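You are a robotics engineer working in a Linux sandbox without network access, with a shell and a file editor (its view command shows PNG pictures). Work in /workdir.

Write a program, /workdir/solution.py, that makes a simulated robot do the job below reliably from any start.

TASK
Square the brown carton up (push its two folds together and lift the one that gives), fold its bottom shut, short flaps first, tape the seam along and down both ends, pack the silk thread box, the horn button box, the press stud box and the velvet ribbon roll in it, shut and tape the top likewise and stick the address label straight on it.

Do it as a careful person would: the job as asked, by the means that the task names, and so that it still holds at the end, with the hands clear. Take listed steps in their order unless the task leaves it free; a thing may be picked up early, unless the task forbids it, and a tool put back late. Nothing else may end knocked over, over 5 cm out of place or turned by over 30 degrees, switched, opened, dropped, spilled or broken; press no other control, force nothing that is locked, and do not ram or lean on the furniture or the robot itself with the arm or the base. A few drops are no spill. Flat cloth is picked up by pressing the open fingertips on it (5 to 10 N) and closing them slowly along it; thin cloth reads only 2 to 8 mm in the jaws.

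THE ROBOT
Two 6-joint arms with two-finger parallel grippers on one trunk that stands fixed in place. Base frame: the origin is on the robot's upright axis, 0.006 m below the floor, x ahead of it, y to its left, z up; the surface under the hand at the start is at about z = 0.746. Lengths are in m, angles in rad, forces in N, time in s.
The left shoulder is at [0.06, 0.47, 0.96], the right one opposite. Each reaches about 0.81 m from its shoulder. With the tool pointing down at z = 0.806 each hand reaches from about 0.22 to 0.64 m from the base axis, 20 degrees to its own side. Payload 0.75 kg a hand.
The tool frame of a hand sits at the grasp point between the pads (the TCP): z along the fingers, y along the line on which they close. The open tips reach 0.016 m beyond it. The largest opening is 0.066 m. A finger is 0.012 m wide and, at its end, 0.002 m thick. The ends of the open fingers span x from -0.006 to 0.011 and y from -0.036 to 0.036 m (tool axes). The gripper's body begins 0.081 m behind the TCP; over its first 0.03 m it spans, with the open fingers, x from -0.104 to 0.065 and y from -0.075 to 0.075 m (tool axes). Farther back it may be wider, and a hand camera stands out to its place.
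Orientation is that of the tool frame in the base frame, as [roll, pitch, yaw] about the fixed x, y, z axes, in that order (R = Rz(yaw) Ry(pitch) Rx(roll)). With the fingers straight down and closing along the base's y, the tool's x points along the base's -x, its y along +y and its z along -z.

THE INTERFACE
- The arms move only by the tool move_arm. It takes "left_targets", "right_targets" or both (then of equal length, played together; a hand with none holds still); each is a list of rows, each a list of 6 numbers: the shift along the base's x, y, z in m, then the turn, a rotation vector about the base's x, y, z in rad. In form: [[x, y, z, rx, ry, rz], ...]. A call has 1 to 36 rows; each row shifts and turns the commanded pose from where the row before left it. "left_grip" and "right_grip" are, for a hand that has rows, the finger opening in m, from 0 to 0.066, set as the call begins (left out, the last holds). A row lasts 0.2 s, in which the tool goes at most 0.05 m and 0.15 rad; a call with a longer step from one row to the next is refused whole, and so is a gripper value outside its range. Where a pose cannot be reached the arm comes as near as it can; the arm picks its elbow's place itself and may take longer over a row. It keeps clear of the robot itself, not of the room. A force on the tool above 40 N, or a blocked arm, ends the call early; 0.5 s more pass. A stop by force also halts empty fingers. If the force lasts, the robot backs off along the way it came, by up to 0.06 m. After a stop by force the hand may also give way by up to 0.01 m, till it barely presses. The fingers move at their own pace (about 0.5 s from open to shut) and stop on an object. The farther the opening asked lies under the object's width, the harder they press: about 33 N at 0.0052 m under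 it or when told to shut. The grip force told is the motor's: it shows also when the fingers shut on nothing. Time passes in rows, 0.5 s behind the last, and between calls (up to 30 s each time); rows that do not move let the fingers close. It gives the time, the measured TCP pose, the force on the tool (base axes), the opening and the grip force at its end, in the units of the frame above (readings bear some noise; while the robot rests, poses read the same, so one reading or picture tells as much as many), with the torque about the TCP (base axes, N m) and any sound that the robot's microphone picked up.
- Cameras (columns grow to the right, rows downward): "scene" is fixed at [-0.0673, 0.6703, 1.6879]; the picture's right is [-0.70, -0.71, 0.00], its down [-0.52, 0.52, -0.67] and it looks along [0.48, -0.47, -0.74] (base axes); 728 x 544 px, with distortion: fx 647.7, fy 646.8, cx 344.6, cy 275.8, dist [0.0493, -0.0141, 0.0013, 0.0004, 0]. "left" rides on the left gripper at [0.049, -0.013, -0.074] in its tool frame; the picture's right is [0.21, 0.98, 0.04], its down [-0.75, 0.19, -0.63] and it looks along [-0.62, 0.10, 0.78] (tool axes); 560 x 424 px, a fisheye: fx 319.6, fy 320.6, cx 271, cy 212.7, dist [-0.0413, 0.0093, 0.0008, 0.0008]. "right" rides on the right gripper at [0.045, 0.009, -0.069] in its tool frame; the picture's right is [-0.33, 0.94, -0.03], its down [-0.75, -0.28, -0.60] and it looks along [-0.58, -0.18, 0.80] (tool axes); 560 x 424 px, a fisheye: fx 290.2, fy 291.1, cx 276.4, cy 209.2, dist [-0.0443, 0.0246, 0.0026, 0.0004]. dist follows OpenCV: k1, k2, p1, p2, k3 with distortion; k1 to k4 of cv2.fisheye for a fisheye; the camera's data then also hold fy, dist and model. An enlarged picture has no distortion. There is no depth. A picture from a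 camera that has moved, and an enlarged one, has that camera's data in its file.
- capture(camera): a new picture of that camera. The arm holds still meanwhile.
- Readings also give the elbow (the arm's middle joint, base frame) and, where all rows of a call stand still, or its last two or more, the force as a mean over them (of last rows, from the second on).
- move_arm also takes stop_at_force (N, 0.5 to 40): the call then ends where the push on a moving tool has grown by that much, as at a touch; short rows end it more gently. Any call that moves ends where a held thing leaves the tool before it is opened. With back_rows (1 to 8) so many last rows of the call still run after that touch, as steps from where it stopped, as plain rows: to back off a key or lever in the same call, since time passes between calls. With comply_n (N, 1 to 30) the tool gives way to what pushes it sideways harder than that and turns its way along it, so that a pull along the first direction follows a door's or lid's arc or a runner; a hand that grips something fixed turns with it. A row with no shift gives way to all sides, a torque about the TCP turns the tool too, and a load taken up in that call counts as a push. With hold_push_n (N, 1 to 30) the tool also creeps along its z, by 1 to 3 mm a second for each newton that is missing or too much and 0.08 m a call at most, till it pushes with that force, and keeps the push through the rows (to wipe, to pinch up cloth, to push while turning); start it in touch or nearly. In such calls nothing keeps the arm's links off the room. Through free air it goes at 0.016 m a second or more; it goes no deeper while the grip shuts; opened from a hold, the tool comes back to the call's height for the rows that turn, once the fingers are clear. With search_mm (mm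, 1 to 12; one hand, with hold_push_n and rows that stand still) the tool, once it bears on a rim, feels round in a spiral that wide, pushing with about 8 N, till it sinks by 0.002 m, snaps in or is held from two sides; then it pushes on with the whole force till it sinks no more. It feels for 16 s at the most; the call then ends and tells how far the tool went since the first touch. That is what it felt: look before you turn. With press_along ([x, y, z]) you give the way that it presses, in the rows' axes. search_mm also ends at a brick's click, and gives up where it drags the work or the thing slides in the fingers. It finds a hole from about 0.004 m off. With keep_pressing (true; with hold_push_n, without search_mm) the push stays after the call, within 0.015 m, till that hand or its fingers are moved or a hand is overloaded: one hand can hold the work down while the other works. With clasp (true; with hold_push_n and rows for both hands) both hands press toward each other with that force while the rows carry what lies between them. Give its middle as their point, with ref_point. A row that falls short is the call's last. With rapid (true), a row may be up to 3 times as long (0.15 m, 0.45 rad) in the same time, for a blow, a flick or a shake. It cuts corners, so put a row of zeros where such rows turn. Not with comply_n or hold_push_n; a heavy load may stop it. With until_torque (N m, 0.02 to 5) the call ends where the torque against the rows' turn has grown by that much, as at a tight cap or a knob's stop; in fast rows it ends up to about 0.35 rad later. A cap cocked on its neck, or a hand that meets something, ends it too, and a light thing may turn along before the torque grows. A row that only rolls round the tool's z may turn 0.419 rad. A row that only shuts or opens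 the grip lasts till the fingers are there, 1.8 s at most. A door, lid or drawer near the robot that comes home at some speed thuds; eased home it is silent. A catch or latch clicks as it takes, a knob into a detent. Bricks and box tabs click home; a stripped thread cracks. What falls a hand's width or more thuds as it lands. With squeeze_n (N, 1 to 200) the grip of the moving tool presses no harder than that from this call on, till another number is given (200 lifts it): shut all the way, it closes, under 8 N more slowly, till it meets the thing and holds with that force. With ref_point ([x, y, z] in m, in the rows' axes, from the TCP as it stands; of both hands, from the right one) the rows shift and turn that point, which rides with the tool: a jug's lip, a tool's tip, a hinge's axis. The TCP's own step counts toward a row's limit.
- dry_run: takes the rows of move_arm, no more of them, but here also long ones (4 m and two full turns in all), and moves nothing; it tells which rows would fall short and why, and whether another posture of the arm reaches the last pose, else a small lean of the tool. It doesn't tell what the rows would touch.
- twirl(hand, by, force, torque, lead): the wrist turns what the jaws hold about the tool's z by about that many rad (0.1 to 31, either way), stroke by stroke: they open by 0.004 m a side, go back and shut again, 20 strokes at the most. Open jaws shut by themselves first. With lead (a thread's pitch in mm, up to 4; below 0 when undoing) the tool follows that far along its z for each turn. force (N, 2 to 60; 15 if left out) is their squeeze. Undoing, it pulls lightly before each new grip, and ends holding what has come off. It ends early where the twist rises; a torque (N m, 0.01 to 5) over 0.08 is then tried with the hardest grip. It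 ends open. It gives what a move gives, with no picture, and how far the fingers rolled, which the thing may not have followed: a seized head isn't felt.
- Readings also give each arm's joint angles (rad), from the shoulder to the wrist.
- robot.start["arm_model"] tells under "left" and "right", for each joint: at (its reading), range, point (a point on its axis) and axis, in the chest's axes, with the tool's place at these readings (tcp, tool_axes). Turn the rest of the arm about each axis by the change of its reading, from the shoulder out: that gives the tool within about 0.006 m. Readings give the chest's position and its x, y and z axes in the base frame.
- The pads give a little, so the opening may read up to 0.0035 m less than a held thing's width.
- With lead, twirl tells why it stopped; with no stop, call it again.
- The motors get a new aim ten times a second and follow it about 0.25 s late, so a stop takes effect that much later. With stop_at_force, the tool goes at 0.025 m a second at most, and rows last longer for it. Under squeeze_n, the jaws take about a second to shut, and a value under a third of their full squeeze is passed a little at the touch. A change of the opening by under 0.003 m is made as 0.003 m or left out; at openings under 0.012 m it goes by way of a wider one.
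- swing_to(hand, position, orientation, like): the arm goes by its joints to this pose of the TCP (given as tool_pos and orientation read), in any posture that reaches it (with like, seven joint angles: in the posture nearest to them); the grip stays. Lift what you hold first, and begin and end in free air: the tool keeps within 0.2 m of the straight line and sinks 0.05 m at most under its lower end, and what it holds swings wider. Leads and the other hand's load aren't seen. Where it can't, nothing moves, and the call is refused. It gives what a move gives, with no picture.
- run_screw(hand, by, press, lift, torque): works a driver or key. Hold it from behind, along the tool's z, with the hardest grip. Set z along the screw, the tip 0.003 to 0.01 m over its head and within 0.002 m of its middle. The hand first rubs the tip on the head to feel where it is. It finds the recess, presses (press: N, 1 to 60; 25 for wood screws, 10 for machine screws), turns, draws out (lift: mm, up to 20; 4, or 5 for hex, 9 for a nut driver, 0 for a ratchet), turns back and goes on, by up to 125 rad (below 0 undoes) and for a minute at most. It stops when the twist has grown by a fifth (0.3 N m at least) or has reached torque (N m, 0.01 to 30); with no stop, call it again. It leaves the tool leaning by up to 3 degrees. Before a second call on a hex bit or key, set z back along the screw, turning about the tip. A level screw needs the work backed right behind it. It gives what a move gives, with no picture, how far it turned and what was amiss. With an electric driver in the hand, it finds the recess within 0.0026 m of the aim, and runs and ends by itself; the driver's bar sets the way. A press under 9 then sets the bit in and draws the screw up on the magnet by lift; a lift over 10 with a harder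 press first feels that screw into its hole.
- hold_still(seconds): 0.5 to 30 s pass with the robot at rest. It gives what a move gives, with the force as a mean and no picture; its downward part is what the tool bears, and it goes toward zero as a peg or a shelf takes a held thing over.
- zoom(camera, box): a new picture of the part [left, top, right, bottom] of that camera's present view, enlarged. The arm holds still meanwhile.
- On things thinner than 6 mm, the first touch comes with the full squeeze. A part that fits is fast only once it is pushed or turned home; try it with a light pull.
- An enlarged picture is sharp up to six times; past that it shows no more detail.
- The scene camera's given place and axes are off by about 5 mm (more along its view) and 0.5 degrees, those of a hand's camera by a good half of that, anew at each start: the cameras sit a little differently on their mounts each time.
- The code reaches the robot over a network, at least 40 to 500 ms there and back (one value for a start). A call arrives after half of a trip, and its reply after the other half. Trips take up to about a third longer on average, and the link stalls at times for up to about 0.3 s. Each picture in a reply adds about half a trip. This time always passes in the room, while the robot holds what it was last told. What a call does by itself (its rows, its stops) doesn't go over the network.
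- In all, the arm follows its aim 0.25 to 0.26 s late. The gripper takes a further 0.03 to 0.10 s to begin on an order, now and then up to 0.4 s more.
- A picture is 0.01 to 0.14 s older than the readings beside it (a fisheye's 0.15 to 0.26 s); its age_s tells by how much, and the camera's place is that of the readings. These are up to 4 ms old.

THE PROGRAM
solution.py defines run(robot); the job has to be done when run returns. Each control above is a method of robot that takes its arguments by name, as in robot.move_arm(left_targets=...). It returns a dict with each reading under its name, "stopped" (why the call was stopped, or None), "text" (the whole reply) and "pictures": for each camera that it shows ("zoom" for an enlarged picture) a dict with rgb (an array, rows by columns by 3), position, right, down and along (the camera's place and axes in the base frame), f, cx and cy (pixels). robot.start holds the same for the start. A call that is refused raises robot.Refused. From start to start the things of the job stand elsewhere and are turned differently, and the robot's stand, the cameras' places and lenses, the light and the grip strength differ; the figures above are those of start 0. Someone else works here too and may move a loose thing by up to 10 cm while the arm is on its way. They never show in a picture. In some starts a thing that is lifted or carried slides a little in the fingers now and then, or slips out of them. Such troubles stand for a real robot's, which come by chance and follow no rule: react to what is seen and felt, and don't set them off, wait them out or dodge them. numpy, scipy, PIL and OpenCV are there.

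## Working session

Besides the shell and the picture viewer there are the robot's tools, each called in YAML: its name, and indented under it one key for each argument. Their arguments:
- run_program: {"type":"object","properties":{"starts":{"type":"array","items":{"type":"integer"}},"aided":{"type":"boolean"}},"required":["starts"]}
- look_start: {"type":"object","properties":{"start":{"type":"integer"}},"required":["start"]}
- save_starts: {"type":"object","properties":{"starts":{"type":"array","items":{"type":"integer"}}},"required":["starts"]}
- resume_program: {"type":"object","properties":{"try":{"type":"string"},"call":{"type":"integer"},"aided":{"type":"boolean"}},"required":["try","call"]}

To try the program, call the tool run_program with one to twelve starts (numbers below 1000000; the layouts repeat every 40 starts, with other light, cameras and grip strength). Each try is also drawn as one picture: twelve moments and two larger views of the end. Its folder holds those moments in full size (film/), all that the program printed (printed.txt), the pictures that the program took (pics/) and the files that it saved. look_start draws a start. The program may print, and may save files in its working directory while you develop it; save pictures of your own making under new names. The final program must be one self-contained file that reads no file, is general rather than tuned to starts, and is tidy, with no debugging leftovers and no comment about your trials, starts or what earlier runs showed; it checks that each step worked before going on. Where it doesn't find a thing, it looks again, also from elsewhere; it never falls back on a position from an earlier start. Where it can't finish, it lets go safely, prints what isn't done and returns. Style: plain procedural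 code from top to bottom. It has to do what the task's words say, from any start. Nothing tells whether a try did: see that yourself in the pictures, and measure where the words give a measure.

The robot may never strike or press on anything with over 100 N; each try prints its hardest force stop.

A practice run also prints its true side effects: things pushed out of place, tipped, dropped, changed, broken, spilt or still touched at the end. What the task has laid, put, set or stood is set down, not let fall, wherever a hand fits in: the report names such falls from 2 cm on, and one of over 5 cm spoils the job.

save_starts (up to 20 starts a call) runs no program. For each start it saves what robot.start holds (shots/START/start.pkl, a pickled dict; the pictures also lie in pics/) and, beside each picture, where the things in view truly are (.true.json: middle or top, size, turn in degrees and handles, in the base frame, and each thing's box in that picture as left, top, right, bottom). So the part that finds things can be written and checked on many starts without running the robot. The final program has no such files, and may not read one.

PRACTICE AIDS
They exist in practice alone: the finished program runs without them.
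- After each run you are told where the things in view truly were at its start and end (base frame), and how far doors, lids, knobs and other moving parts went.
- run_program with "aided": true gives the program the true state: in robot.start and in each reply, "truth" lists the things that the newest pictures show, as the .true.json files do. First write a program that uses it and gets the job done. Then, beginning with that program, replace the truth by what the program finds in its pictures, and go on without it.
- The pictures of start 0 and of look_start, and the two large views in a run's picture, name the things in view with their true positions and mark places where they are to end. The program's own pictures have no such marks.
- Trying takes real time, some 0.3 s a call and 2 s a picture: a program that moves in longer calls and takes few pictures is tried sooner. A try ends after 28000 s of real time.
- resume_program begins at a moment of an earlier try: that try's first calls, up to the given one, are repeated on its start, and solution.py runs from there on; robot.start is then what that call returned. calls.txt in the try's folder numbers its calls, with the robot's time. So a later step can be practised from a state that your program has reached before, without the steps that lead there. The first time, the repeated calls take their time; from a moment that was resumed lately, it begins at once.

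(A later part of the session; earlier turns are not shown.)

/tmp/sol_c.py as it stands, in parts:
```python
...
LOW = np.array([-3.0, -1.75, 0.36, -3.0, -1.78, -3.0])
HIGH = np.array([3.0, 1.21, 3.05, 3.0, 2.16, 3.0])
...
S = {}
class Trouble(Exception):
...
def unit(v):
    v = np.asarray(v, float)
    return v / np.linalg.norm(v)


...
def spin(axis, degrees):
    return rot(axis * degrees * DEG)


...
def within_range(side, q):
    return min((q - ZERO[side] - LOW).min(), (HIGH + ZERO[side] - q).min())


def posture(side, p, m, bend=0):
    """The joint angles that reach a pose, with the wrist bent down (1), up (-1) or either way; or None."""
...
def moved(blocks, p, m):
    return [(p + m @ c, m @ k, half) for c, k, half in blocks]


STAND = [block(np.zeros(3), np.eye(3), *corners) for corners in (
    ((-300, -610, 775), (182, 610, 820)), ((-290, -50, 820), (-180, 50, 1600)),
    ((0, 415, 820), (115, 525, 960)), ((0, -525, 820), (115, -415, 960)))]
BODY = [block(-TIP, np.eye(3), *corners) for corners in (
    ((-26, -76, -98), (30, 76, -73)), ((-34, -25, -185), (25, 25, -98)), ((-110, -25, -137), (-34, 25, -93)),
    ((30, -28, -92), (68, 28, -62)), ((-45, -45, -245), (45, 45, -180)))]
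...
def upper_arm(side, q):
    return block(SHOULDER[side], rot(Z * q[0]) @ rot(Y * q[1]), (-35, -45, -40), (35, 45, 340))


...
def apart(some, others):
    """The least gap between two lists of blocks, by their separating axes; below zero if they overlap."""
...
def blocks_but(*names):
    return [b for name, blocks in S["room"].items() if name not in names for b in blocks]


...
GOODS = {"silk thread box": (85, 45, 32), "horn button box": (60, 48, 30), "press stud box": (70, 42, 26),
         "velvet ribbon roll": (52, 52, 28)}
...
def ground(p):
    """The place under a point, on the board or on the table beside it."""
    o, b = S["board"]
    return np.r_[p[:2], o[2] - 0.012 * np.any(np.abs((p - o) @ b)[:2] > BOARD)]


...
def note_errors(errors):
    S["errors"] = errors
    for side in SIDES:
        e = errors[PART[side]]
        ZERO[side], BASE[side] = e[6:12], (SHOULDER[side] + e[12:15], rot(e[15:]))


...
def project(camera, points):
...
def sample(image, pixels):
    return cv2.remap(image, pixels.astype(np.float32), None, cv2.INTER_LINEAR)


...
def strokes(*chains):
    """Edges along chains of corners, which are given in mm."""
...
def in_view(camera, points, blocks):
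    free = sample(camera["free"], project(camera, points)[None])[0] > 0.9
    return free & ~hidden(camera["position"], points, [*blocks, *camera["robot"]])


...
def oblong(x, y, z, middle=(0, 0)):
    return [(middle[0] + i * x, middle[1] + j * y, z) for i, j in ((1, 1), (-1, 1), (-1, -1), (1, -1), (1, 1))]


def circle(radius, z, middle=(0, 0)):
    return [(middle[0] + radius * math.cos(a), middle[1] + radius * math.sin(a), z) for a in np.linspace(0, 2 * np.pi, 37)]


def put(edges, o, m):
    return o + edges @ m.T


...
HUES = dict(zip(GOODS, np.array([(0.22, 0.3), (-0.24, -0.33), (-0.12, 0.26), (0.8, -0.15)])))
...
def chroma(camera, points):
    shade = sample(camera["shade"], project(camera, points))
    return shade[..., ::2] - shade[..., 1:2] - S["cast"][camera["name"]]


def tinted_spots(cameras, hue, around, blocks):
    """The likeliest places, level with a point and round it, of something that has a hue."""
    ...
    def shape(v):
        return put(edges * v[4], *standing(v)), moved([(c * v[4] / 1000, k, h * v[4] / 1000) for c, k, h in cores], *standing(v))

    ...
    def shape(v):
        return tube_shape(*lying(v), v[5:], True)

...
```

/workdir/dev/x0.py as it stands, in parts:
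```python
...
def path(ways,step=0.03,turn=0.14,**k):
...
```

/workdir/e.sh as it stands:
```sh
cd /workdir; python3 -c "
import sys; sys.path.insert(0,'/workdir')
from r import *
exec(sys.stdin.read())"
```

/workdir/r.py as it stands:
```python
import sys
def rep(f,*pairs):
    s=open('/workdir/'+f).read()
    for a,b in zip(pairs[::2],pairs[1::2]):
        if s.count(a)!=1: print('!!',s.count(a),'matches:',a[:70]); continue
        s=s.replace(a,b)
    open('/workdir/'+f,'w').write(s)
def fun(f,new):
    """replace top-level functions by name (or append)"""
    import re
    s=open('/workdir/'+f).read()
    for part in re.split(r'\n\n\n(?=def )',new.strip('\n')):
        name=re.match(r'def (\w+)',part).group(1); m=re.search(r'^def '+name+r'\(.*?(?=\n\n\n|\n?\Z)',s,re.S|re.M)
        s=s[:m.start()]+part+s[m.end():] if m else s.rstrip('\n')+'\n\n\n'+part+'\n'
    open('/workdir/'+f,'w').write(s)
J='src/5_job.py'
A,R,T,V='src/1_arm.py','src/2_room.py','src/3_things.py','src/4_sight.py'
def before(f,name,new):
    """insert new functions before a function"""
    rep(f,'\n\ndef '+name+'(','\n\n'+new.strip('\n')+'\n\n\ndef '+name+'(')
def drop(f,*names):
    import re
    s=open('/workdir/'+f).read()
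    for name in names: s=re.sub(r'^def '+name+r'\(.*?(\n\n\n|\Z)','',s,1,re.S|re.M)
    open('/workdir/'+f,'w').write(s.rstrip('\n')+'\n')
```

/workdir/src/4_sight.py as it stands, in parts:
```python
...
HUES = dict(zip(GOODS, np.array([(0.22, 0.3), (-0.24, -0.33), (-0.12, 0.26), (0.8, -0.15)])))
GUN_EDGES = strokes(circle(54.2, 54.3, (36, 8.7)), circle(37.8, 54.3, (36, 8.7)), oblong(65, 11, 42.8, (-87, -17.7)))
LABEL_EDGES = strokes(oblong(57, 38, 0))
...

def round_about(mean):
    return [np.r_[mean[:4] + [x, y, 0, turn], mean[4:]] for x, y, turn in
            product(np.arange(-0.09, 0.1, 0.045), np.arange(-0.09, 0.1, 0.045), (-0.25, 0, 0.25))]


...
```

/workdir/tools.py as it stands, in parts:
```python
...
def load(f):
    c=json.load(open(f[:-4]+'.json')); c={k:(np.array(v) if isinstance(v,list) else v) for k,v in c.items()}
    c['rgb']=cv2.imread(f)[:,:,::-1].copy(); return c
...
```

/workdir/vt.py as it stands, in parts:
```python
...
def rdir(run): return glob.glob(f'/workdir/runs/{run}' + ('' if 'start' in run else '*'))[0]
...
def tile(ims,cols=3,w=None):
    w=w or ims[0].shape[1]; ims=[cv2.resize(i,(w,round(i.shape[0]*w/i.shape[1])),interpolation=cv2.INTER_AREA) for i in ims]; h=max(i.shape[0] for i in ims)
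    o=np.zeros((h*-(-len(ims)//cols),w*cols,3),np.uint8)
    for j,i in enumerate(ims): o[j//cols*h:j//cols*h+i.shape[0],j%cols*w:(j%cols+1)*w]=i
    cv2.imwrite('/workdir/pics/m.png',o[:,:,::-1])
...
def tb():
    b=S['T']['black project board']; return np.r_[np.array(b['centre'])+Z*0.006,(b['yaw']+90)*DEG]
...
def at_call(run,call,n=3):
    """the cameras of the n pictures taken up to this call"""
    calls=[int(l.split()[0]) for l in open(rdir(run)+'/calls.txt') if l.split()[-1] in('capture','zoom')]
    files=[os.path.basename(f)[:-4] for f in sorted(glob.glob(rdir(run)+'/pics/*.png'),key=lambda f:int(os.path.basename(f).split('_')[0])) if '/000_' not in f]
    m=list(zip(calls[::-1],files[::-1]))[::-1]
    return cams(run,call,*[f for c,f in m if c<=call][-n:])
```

run_program:
  starts: [12]
  aided: true

```text
start 12: the program ran to its end; ended at 14 s after 79 calls; force stops 0; side effects: none; picture: runs/095_start12/film.png
truly, at the start (base frame, m): brown carton middle [0.421, -0.134, 0.763], turned -100.0 degrees; silk thread box middle [0.321, 0.074, 0.777], turned 40.0 degrees; brown carton inside top [0.377, -0.126, 0.84], turned -100.0 degrees; horn button box middle [0.391, 0.228, 0.776], turned 178.0 degrees; press stud box middle [0.424, 0.124, 0.774], turned -109.0 degrees; velvet ribbon roll middle [0.396, 0.045, 0.776], turned 115.0 degrees; address label middle [0.534, 0.075, 0.836], turned -100.0 degrees; brown carton left bottom flap middle [0.342, -0.089, 0.769], turned to 0.0 degrees (shut 90.0, open 0.0); brown carton front bottom flap middle [0.333, -0.118, 0.763], turned to 0.0 degrees (shut 90.0, open 0.0); brown carton left wall middle [0.426, -0.104, 0.769], turned to 2.0 degrees (shut 90.0, open 0.0); brown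 carton back bottom flap middle [0.307, -0.266, 0.772], turned to 0.0 degrees (shut 90.0, open 0.0); black project board middle [0.403, -0.207, 0.755], turned -100.0 degrees; brown carton back wall middle [0.395, -0.281, 0.772], turned to 178.0 degrees (shut 90.0, open 0.0); brown carton left top flap middle [0.51, -0.119, 0.769], turned to 0.0 degrees (shut 90.0, open 0.0); brown carton front top flap middle [0.508, -0.149, 0.763], turned to 0.0 degrees (shut 90.0, open 0.0); brown carton back top flap middle [0.482, -0.297, 0.772], turned to 0.0 degrees (shut 90.0, open 0.0)
truly, at the end (base frame, m): brown carton middle [0.421, -0.134, 0.763], turned -100.0 degrees; silk thread box middle [0.321, 0.074, 0.777], turned 40.0 degrees; brown carton inside top [0.377, -0.126, 0.84], turned -100.0 degrees; horn button box middle [0.391, 0.228, 0.776], turned 178.0 degrees; press stud box middle [0.424, 0.124, 0.774], turned -109.0 degrees; velvet ribbon roll middle [0.396, 0.045, 0.776], turned 115.0 degrees; address label middle [0.534, 0.075, 0.836], turned -100.0 degrees; red tape gun middle [0.356, -0.525, 0.79], turned 0.0 degrees; brown carton back top flap middle [0.482, -0.297, 0.772], turned to 0.0 degrees (shut 90.0, open 0.0); brown carton back wall middle [0.395, -0.281, 0.772], turned to 178.0 degrees (shut 90.0, open 0.0); brown carton right bottom flap middle [0.306, -0.296, 0.766], turned to -0.0 degrees (shut 90.0, open 0.0); brown carton left bottom flap middle [0.342, -0.089, 0.769], turned to 0.0 degrees (shut 90.0, open 0.0); brown carton back bottom flap middle [0.307, -0.266, 0.772], turned to 0.0 degrees (shut 90.0, open 0.0); brown carton front bottom flap middle [0.333, -0.118, 0.763], turned to 0.0 degrees (shut 90.0, open 0.0); brown carton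 left wall middle [0.426, -0.104, 0.769], turned to 2.0 degrees (shut 90.0, open 0.0); label feeder middle [0.559, 0.07, 0.799], turned -100.0 degrees
truly, parts that move: brown carton left bottom flap turns from 90 (shut) to 0 (open) degrees: 0 at the start, 0 to 0 on the way, 0 at the end; brown carton front bottom flap turns from 90 (shut) to 0 (open) degrees: 0 at the start, 0 to 0 on the way, 0 at the end; brown carton left wall turns from 90 (shut) to 0 (open) degrees: 2 at the start, 2 to 2 on the way, 2 at the end; brown carton back bottom flap turns from 90 (shut) to 0 (open) degrees: 0 at the start, 0 to 0 on the way, 0 at the end; brown carton back wall turns from 90 (shut) to 0 (open) degrees: 178 at the start, 178 to 178 on the way, 178 at the end; brown carton left top flap turns from 90 (shut) to 0 (open) degrees: 0 at the start, 0 to 0 on the way, 0 at the end; brown carton front top flap turns from 90 (shut) to 0 (open) degrees: 0 at the start, 0 to 0 on the way, 0 at the end; brown carton back top flap turns from 90 (shut) to 0 (open) degrees: 0 at the start, 0 to 0 on the way, 0 at the end
```

```bash
cd /workdir && python3 - <<'EOF'
exec(open('/workdir/vt.py').read())
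import re
out=pickle.load(open('runs/095_start12/dry.pkl','rb'))
print(out[0][4][:500]); print(out[-1][4][:200])
S.update(room={},held={'left':[],'right':[]}); note_errors(np.zeros(42))
def parts(at):
    global LOW,HIGH
    lo,hi=LOW,HIGH; LOW,HIGH=lo-.5,hi+.5; q=posture('right',*at); LOW,HIGH=lo,hi
    if q is None: return 'none'
    b=moved(BODY,*at); 
    return f"plate {apart(b,STAND[:1])*1000:.0f} ped {apart(b,STAND[3:])*1000:.0f} up {apart(b[:4],[upper_arm('right',q)])*1000:.0f} rng {within_range('right',q):.2f}"
for x,y,h,poses,t in out:
    m=re.search(r'row (\d+)[:( ]+([^;)]*)',t)
    if m: i=int(m.group(1))-1; print(x,y,h,'up',200-10*i,m.group(2)[-22:],parts(poses[i]))
    elif x<0.4: print(x,y,h,'OK',parts(poses[-1]))
EOF
```

```text
right hand would fall short: row 1, 2, 3, 4, 5, 6, 7, 8, 9, 10, 11, 12, 13, 14, 15, 16, 17, 18, 19, 20, 21 (row 1: joint 6 at its end (1 is at the shoulder); short by 0.09 m and 0.07 rad; no clear posture reaches the last pose from here)
every row is in reach
0.32 -0.44 -8 up 200  (1 is at the shoulder plate 168 ped 30 up 34 rng 0.42
0.345 -0.44 -8 up 200  (1 is at the shoulder plate 168 ped 50 up 55 rng 0.46
0.37 -0.44 -8 up 200  (1 is at the shoulder plate 168 ped 70 up 80 rng 0.44
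0.395 -0.44 -8 up 200  (1 is at the shoulder plate 168 ped 91 up 102 rng 0.41
0.42 -0.44 -8 up 200  (1 is at the shoulder plate 168 ped 111 up 125 rng 0.39
0.32 -0.44 10 up 130  meet the robot's body plate 98 ped -4 up -0 rng 0.22
0.345 -0.44 10 up 100  meet the robot's body plate 68 ped 21 up 28 rng 0.23
0.37 -0.44 10 up 30  meet the robot's body plate 3 ped 37 up 92 rng 0.24
0.395 -0.44 10 OK plate 6 ped 57 up 131 rng 0.19
0.32 -0.44 28 up 90  meet the robot's body plate 58 ped 15 up 46 rng 0.24
0.345 -0.44 28 up 30  meet the robot's body plate -2 ped 29 up 99 rng 0.26
0.37 -0.44 28 OK plate 1 ped 46 up 130 rng 0.35
0.395 -0.44 28 OK plate 23 ped 71 up 153 rng 0.43
0.32 -0.5 -8 up 130  meet the robot's body plate 98 ped -9 up -2 rng 0.08
0.345 -0.5 -8 up 100  meet the robot's body plate 68 ped 16 up 28 rng 0.13
0.37 -0.5 -8 up 70  meet the robot's body plate 38 ped 41 up 61 rng 0.02
0.395 -0.5 -8 up 200  (1 is at the shoulder plate 168 ped 91 up 105 rng -0.14
0.42 -0.5 -8 up 200  (1 is at the shoulder plate 168 ped 111 up 128 rng -0.11
0.32 -0.5 10 up 100  meet the robot's body plate 68 ped 3 up 30 rng 0.22
0.345 -0.5 10 up 80  meet the robot's body plate 48 ped 21 up 54 rng 0.26
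0.37 -0.5 10 up 30  meet the robot's body plate 3 ped 37 up 104 rng 0.29
0.395 -0.5 10 OK plate 6 ped 57 up 140 rng 0.38
0.32 -0.5 28 up 40  meet the robot's body plate 8 ped 46 up 90 rng 0.30
0.345 -0.5 28 up 30  meet the robot's body plate -2 ped 58 up 118 rng 0.37
0.37 -0.5 28 OK plate 1 ped 70 up 156 rng 0.44
0.395 -0.5 28 OK plate 23 ped 81 up 176 rng 0.51
0.32 -0.56 -8 up 100  meet the robot's body plate 68 ped -2 up 28 rng 0.23
0.345 -0.56 -8 up 90  meet the robot's body plate 58 ped 22 up 45 rng 0.27
0.37 -0.56 -8 up 30  meet the robot's body plate -2 ped 41 up 101 rng 0.29
0.395 -0.56 -8 OK plate 1 ped 61 up 140 rng 0.29
0.32 -0.56 10 up 40  meet the robot's body plate 8 ped 42 up 95 rng 0.29
0.345 -0.56 10 up 40  meet the robot's body plate 8 ped 46 up 116 rng 0.35
0.37 -0.56 10 up 30  meet the robot's body plate 3 ped 51 up 135 rng 0.41
0.395 -0.56 10 OK plate 6 ped 57 up 167 rng 0.48
0.32 -0.56 28 OK plate 13 ped 72 up 143 rng 0.46
0.345 -0.56 28 OK plate 24 ped 97 up 163 rng 0.52
0.37 -0.56 28 OK plate 36 ped 122 up 185 rng 0.58
0.395 -0.56 28 OK plate 48 ped 134 up 207 rng 0.64
0.32 -0.62 -8 up 40  meet the robot's body plate 8 ped 39 up 102 rng 0.31
0.345 -0.62 -8 up 40  meet the robot's body plate 8 ped 39 up 111 rng 0.36
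0.37 -0.62 -8 up 30  meet the robot's body plate 1 ped 47 up 130 rng 0.42
0.395 -0.62 -8 OK plate 4 ped 69 up 168 rng 0.49
0.32 -0.62 10 OK plate 21 ped 77 up 157 rng 0.47
0.345 -0.62 10 OK plate 30 ped 102 up 174 rng 0.51
0.37 -0.62 10 OK plate 34 ped 110 up 189 rng 0.57
0.395 -0.62 10 OK plate 39 ped 114 up 203 rng 0.62
0.32 -0.62 28 OK plate 16 ped 121 up 182 rng 0.64
0.345 -0.62 28 OK plate 37 ped 133 up 201 rng 0.69
0.37 -0.62 28 OK plate 58 ped 145 up 220 rng 0.74
0.395 -0.62 28 OK plate 80 ped 156 up 239 rng 0.78
0.32 -0.68 -8 OK plate 33 ped 96 up 169 rng 0.49
0.345 -0.68 -8 OK plate 33 ped 96 up 180 rng 0.53
0.37 -0.68 -8 OK plate 33 ped 96 up 193 rng 0.58
0.395 -0.68 -8 OK plate 33 ped 96 up 207 rng 0.64
0.32 -0.68 10 OK plate 34 ped 129 up 204 rng 0.66
0.345 -0.68 10 OK plate 41 ped 134 up 219 rng 0.70
0.37 -0.68 10 OK plate 61 ped 138 up 232 rng 0.75
0.395 -0.68 10 OK plate 85 ped 152 up 243 rng 0.78
0.32 -0.68 28 OK plate 68 ped 174 up 221 rng 0.76
0.345 -0.68 28 OK plate 79 ped 186 up 235 rng 0.74
0.37 -0.68 28 OK plate 91 ped 198 up 251 rng 0.72
0.395 -0.68 28 OK plate 103 ped 209 up 267 rng 0.69
```

```bash
cd /workdir && ls runs/094_start0/*.jpg | head -30 | xargs -n1 basename | tr '\n' ' '; python3 - <<'EOF'
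exec(open('/workdir/vt.py').read())
run='094_start0'
calls=[(int(l.split()[0]),l.split()[-1]) for l in open(rdir(run)+'/calls.txt') if l.split()[-1] in('zoom',)]
print([c for c,_ in calls if 89<c<240])
ims=[]
for c in [c for c,_ in calls if 111<c<140][:4]:
    cs=at_call(run,c,3); print(c,[x['name'] for x in cs],S['cast'])
    t=S['T']['velvet ribbon roll']; ims+= [x['rgb'] for x in cs if x['name']!='right']
print(t)
tile(ims,4,460)
EOF
```

```text
v008_board.jpg v089_y.jpg v097_gun.jpg v101_label.jpg v105_good.jpg v109_good.jpg v123_good.jpg v142_good.jpg v154_gun.jpg v158_label.jpg v162_good.jpg v166_good.jpg v170_good.jpg v189_good.jpg v201_gun.jpg v205_label.jpg v209_good.jpg v213_good.jpg v217_good.jpg v236_good.jpg v240_flat.jpg v245_good.jpg v261_good.jpg v271_good.jpg v277_good.jpg v291_flat.jpg [97, 101, 105, 109, 113, 118, 123, 127, 132, 137, 142, 154, 158, 162, 166, 170, 174, 179, 184, 189, 201, 205, 209, 213, 217, 221, 226, 231, 236]
113 ['left', 'right', 'scene'] {'left': array([0.03, 0.  ], dtype=float32), 'right': array([ 0.  , -0.06], dtype=float32), 'scene': array([-0.  , -0.02], dtype=float32)}
118 ['left', 'right', 'scene'] {'left': array([0.03, 0.  ], dtype=float32), 'right': array([ 0.  , -0.06], dtype=float32), 'scene': array([-0.  , -0.02], dtype=float32)}
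123 ['left', 'right', 'scene'] {'left': array([0.03, 0.  ], dtype=float32), 'right': array([ 0.  , -0.06], dtype=float32), 'scene': array([-0.  , -0.02], dtype=float32)}
127 ['left', 'right', 'scene'] {'left': array([0.03, 0.  ], dtype=float32), 'right': array([ 0.  , -0.06], dtype=float32), 'scene': array([-0.  , -0.02], dtype=float32)}
{'name': 'velvet ribbon roll', 'centre': [0.408, -0.018, 0.772], 'size': [0.052, 0.052, 0.028], 'yaw': 62.0, 'tilt': 0, 'foot_top_z': [0.758, 0.786]}
```

View /workdir/pics/m.png

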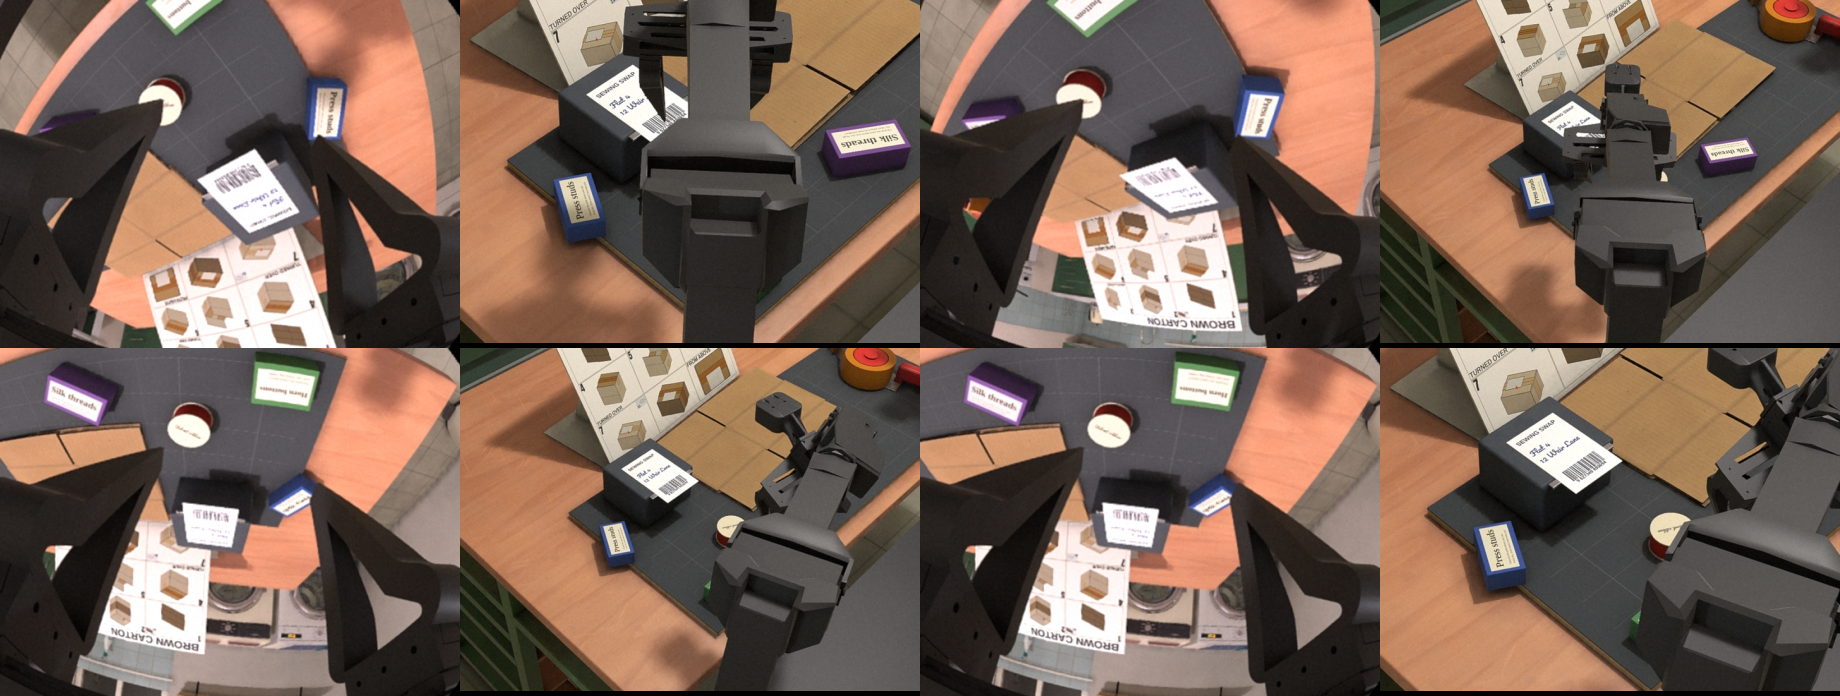

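```bash
cd /workdir && cat > dev/goodset.py <<'EOF'
exec(open('/workdir/vt.py').read())
import re
def cases():
    for r in sorted(glob.glob('/workdir/runs/09[0-4]*'))+sorted(glob.glob('/workdir/runs/08[5-9]*')):
        run=os.path.basename(r); cs=[int(os.path.basename(f)[1:4]) for f in sorted(glob.glob(r+'/v*_good.jpg'))]
        if not cs: continue
        for c in ([113,118,127,132,137,142] if run=='094_start0' else cs[3:4]):
            try: cams_=at_call(run,c,3)
            except Exception as e: print(run,c,'skip',repr(e)[:50]); continue
            if 'feeder' in S['room'] and [x['name'] for x in cams_]==['left','right','scene']: yield run,c,cams_
EOF
python3 - <<'EOF'
exec(open('/workdir/dev/goodset.py').read())
ims=[]
for run,c,cs in cases():
    sk=S['board'][0]-tb()[:3]; around=ground(S['label'][0]-X*0.08)+Z*0.02; blocks=blocks_but('leaflet','board',*GOODS); o=[]
    for n in GOODS:
        sp=tinted_spots(cs,HUES[n],around,blocks); o.append([int(np.linalg.norm((s-sk-S['T'][n]['centre'])[:2])*1000) for s in sp])
    t=S['T']['velvet ribbon roll']; top=np.array(t['centre'])+sk+Z*0.014; e=[]
    for cam in cs[::2]:
        pts=top+np.array(circle(0.017,0)); v=in_view(cam,pts,blocks)
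        bare=put(strokes(oblong(160, 410, 0))[:, 0], *S["board"]); vb=in_view(cam,bare,[])
        if v.any(): e.append((np.median(chroma(cam,pts[None,v])[0],0).round(2).tolist(),round(float(np.median(sample(cam['shade'],project(cam,pts[None,v]))[...,1])),1),round(float(np.median(sample(cam['shade'],project(cam,bare[None,vb]))[...,1])),1)))
    print(run,c,o,re.sub(r'(\.\d\d)\d+',r'\1',str(e)))
    if c<114 or run!='094_start0': ims.append(cs[0]['rgb'])
tile(ims[:15],5,370)
EOF
```

```text
090_start7 379 [[31], [233, 6], [34], [31]] [([-0.05, -0.03], 5.6, 4.7), ([0.05, -0.10], 5.4, 4.3)]
092_start17 96 [[28], [3], [23], [24]] [([0.07, -0.09], 5.6, 4.6), ([0.07, -0.10], 5.4, 4.3)]
092_start5 94 [[31], [20], [19], [25]] [([0.05, -0.10], 5.4, 4.5), ([0.07, -0.10], 5.4, 4.5)]
092_start8 97 [[34, 35], [25], [25], [29]] [([-0.00, -0.10], 5.6, 4.6), ([0.07, -0.15], 5.5, 4.4)]
093_start12 119 [[24], [13, 295], [18], [27]] [([-0.03, -0.03], 5.6, 4.7), ([0.07, -0.14], 5.4, 4.3)]
093_start13 118 [[27], [12], [17], [24, 605]] [([0.03, -0.10], 5.5, 4.5), ([0.07, -0.10], 5.4, 4.4)]
093_start3 120 [[20], [18], [13], [26]] [([0.05, -0.11], 5.5, 4.5), ([0.07, -0.10], 5.4, 4.4)]
093_start8 115 [[34, 35], [25], [25], [30]] [([-0.01, -0.09], 5.6, 4.6), ([0.07, -0.15], 5.4, 4.4)]
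094_start0 113 [[23, 373], [24], [25], [249, 282, 383]] [([-0.02, -0.07], 5.6, 5.1)]
094_start0 118 [[23, 376], [381, 281, 34], [29], [271, 380, 272]] [([-0.00, -0.07], 5.6, 5.1)]
094_start0 127 [[20, 380, 355], [15], [23], [235, 310, 232]] [([-0.02, -0.07], 5.6, 4.6), ([0.07, -0.15], 5.5, 4.7)]
094_start0 132 [[23, 375], [381, 280, 34], [29], [268, 376, 274]] [([0.01, -0.07], 5.5, 5.1)]
094_start0 137 [[20, 380], [379, 15, 280], [23], [235, 344, 323]] [([-0.00, -0.07], 5.6, 4.6), ([0.07, -0.15], 5.5, 4.5)]
094_start0 142 [[37, 375], [381, 23, 280], [16], [382, 343, 420]] [([-0.02, -0.07], 5.6, 4.6), ([0.07, -0.15], 5.5, 4.5)]
094_start12 119 [[24], [13, 296], [17], [27]] [([-0.03, -0.03], 5.6, 4.7), ([0.07, -0.14], 5.4, 4.3)]
094_start13 118 [[27], [11], [17], [24, 605]] [([0.03, -0.10], 5.5, 4.5), ([0.07, -0.10], 5.4, 4.4)]
094_start3 120 [[20], [18], [13], [26, 599]] [([0.05, -0.11], 5.5, 4.5), ([0.07, -0.10], 5.4, 4.4)]
087_start7 112 [[44, 17], [6], [16], [28, 622]] [([-0.05, -0.00], 5.6, 4.7)]
```

View /workdir/pics/m.png

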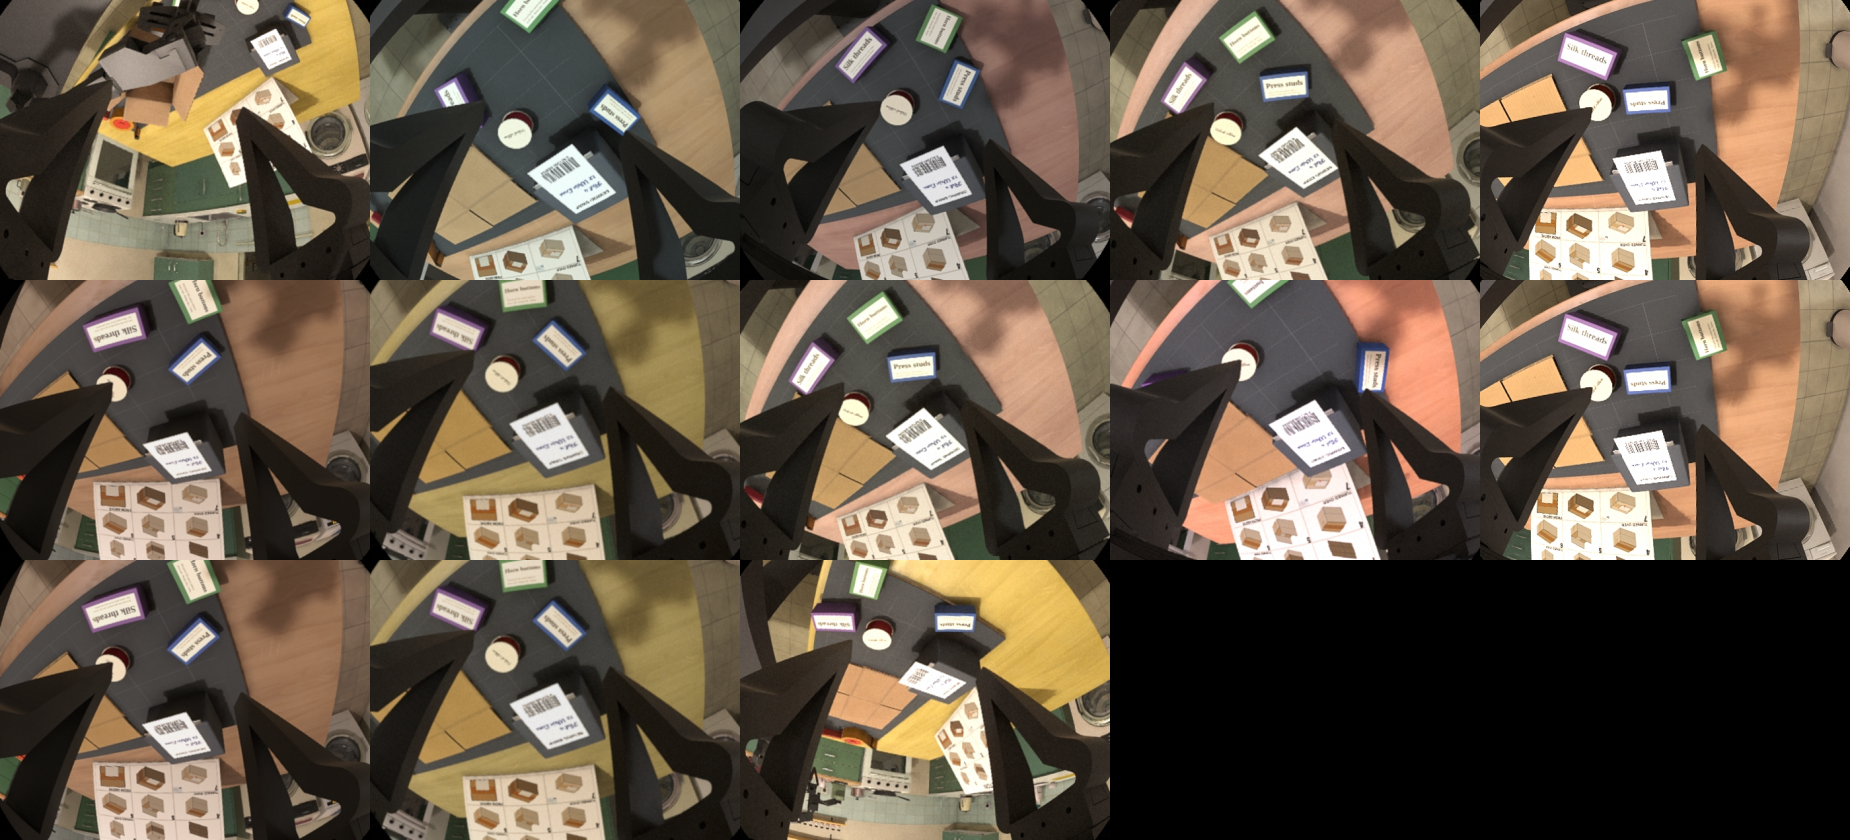

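```bash
cd /workdir && cp -r src bak/src_094 && sh e.sh <<'EOF'
drop(V,'tinted_spots')
before(V,'round_about','''
def tinted(camera, points, hue):
    tint = chroma(camera, points)
    return tint @ unit(hue) > np.maximum(0.45 * np.linalg.norm(hue), 0.9 * np.linalg.norm(tint, axis=2))


def cream_tops(cameras, hue, around, blocks):
    """The likeliest places, level with a point and round it, of a cream top on something that has a hue."""
    grid = around + np.moveaxis(np.mgrid[-0.3:0.3:0.005, -0.6:0.6:0.005, :1], 0, -1)[:, :, 0]
    cream, tint, views = np.zeros((3, *grid.shape[:2]))
    for camera in cameras:
        seen = in_view(camera, grid.reshape(-1, 3), blocks).reshape(views.shape)
        bright = sample(camera["shade"], project(camera, grid))[..., 1] > np.percentile(camera["shade"][..., 1], 99) - 0.5
        cream += seen & bright & (np.linalg.norm(chroma(camera, grid) - CREAM, axis=2) < 0.16)
        tint += seen & ~bright & tinted(camera, grid, hue)
        views += seen
    cream = ndimage.gaussian_filter(cream, 3.5) - ndimage.gaussian_filter(cream, 8)
    votes = cream * np.minimum(ndimage.gaussian_filter(tint, 5), 0.1)
    peaks = (cream == ndimage.maximum_filter(cream, 7)) & (votes > 0.001)
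    return grid[peaks][np.argsort(-votes[peaks])[:4]]
''')
rep(V,'''    cream, tint, views = np.zeros((3, *grid.shape[:2]))''','''    cream, tint = np.zeros((2, *grid.shape[:2]))''','.reshape(views.shape)','.reshape(tint.shape)','''        views += seen
''','','GUN_EDGES = ','CREAM = np.array([0.04, -0.11])\nGUN_EDGES = ')
EOF
python3 - <<'EOF'
exec(open('/workdir/dev/goodset.py').read())
for run,c,cs in cases():
    sk=S['board'][0]-tb()[:3]; blocks=blocks_but('leaflet','board',*GOODS); o=[]; fr=[]
    for n in GOODS:
        around=ground(S['label'][0]-X*0.08)+Z*GOODS[n][2]/1000
        sp=cream_tops(cs,HUES[n],around,blocks); o.append([int(np.linalg.norm((s-sk-S['T'][n]['centre'])[:2])*1000) for s in sp])
        t=S['T'][n]; h=np.array(t['size'])*500; k=spin(Z,t['yaw']); ring=put(strokes(circle(h[0],0) if 'roll' in n else oblong(h[0],h[1],0)),t['centre']+sk,k)[:,0]
        own=[(t['centre']+sk,k@spin(Z,a),h/1000*[.72,.72,1]) for a in (0,30,60)] if 'roll' in n else [(t['centre']+sk,k,h/1000)]
        fr.append([int(100*np.mean(np.concatenate([tinted(cam,ring[None],HUES[m])[0][in_view(cam,ring,blocks+own)] for cam in cs]+[[0]]))) for m in GOODS])
    print(run[2:],c,str(o).replace(' ',''),str(fr).replace(' ',''))
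EOF
```

```text
0_start7 379 [[8],[8],[7],[13]] [[85,0,0,0],[0,0,0,0],[0,0,60,0],[0,0,0,33]]
2_start17 96 [[18,87,107,100],[10,71],[3],[7]] [[96,0,0,0],[0,71,0,0],[0,0,76,0],[0,0,0,64]]
2_start5 94 [[2,152,104],[1,88,125],[1,104,90],[4]] [[94,0,0,0],[0,94,0,0],[0,0,97,0],[0,0,0,59]]
2_start8 97 [[1,101,113],[1,96,99],[3,91,130],[6]] [[66,0,0,0],[0,64,0,0],[0,0,85,0],[0,0,0,67]]
3_start12 119 [[2,79,116],[9,351],[2,82,105],[1,86,78]] [[94,0,0,0],[0,55,0,0],[0,0,88,0],[0,0,0,60]]
3_start13 118 [[2,110,63,113],[4,89],[3,85],[7,558,91]] [[80,0,0,0],[0,53,0,0],[0,0,77,0],[0,0,0,58]]
3_start3 120 [[7,105,101],[2,91],[2,91],[5,94]] [[94,0,0,0],[0,72,0,0],[0,0,94,0],[0,0,0,52]]
3_start8 115 [[0,101],[0,95,100],[3,91,130],[6]] [[94,0,0,0],[0,64,0,0],[0,0,92,0],[0,0,0,66]]
4_start0 113 [[4,348],[21],[8],[200,12,198,316]] [[95,0,0,0],[0,87,0,0],[2,0,75,0],[0,0,0,40]]
4_start0 118 [[4,350],[21],[2],[201,12,170,569]] [[95,0,0,0],[0,0,0,0],[8,0,70,0],[0,0,0,66]]
4_start0 127 [[4,348],[5],[8],[6,200,308,125]] [[95,0,0,0],[0,94,0,0],[8,0,73,0],[0,0,0,60]]
4_start0 132 [[4,350],[21],[4],[201,12,175,569]] [[95,0,0,0],[0,0,0,0],[5,0,67,0],[0,0,0,63]]
4_start0 137 [[4,348],[5],[8],[6,200,304,125]] [[95,0,0,0],[0,94,0,0],[5,0,73,0],[0,0,0,60]]
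4_start0 142 [[9,353,157],[13],[4,99],[3,175,569,569]] [[96,0,0,0],[0,85,0,0],[0,0,88,0],[0,0,0,62]]
4_start12 119 [[9,79,116],[9,351],[2,81,105],[1,86,78]] [[94,0,0,0],[0,55,0,0],[0,0,79,0],[0,0,0,55]]
4_start13 118 [[2,110,63,113],[1,89],[3,85],[11,558,94]] [[80,0,0,0],[0,80,0,0],[0,0,77,0],[0,0,0,61]]
4_start3 120 [[4,105,101],[2,91],[2,91],[5,94]] [[94,0,0,0],[0,72,0,0],[0,0,91,0],[0,0,0,52]]
7_start7 112 [[3,93,106,129],[9],[3],[2,622,622]] [[88,0,0,0],[0,90,0,0],[0,0,76,0],[0,0,0,55]]
```

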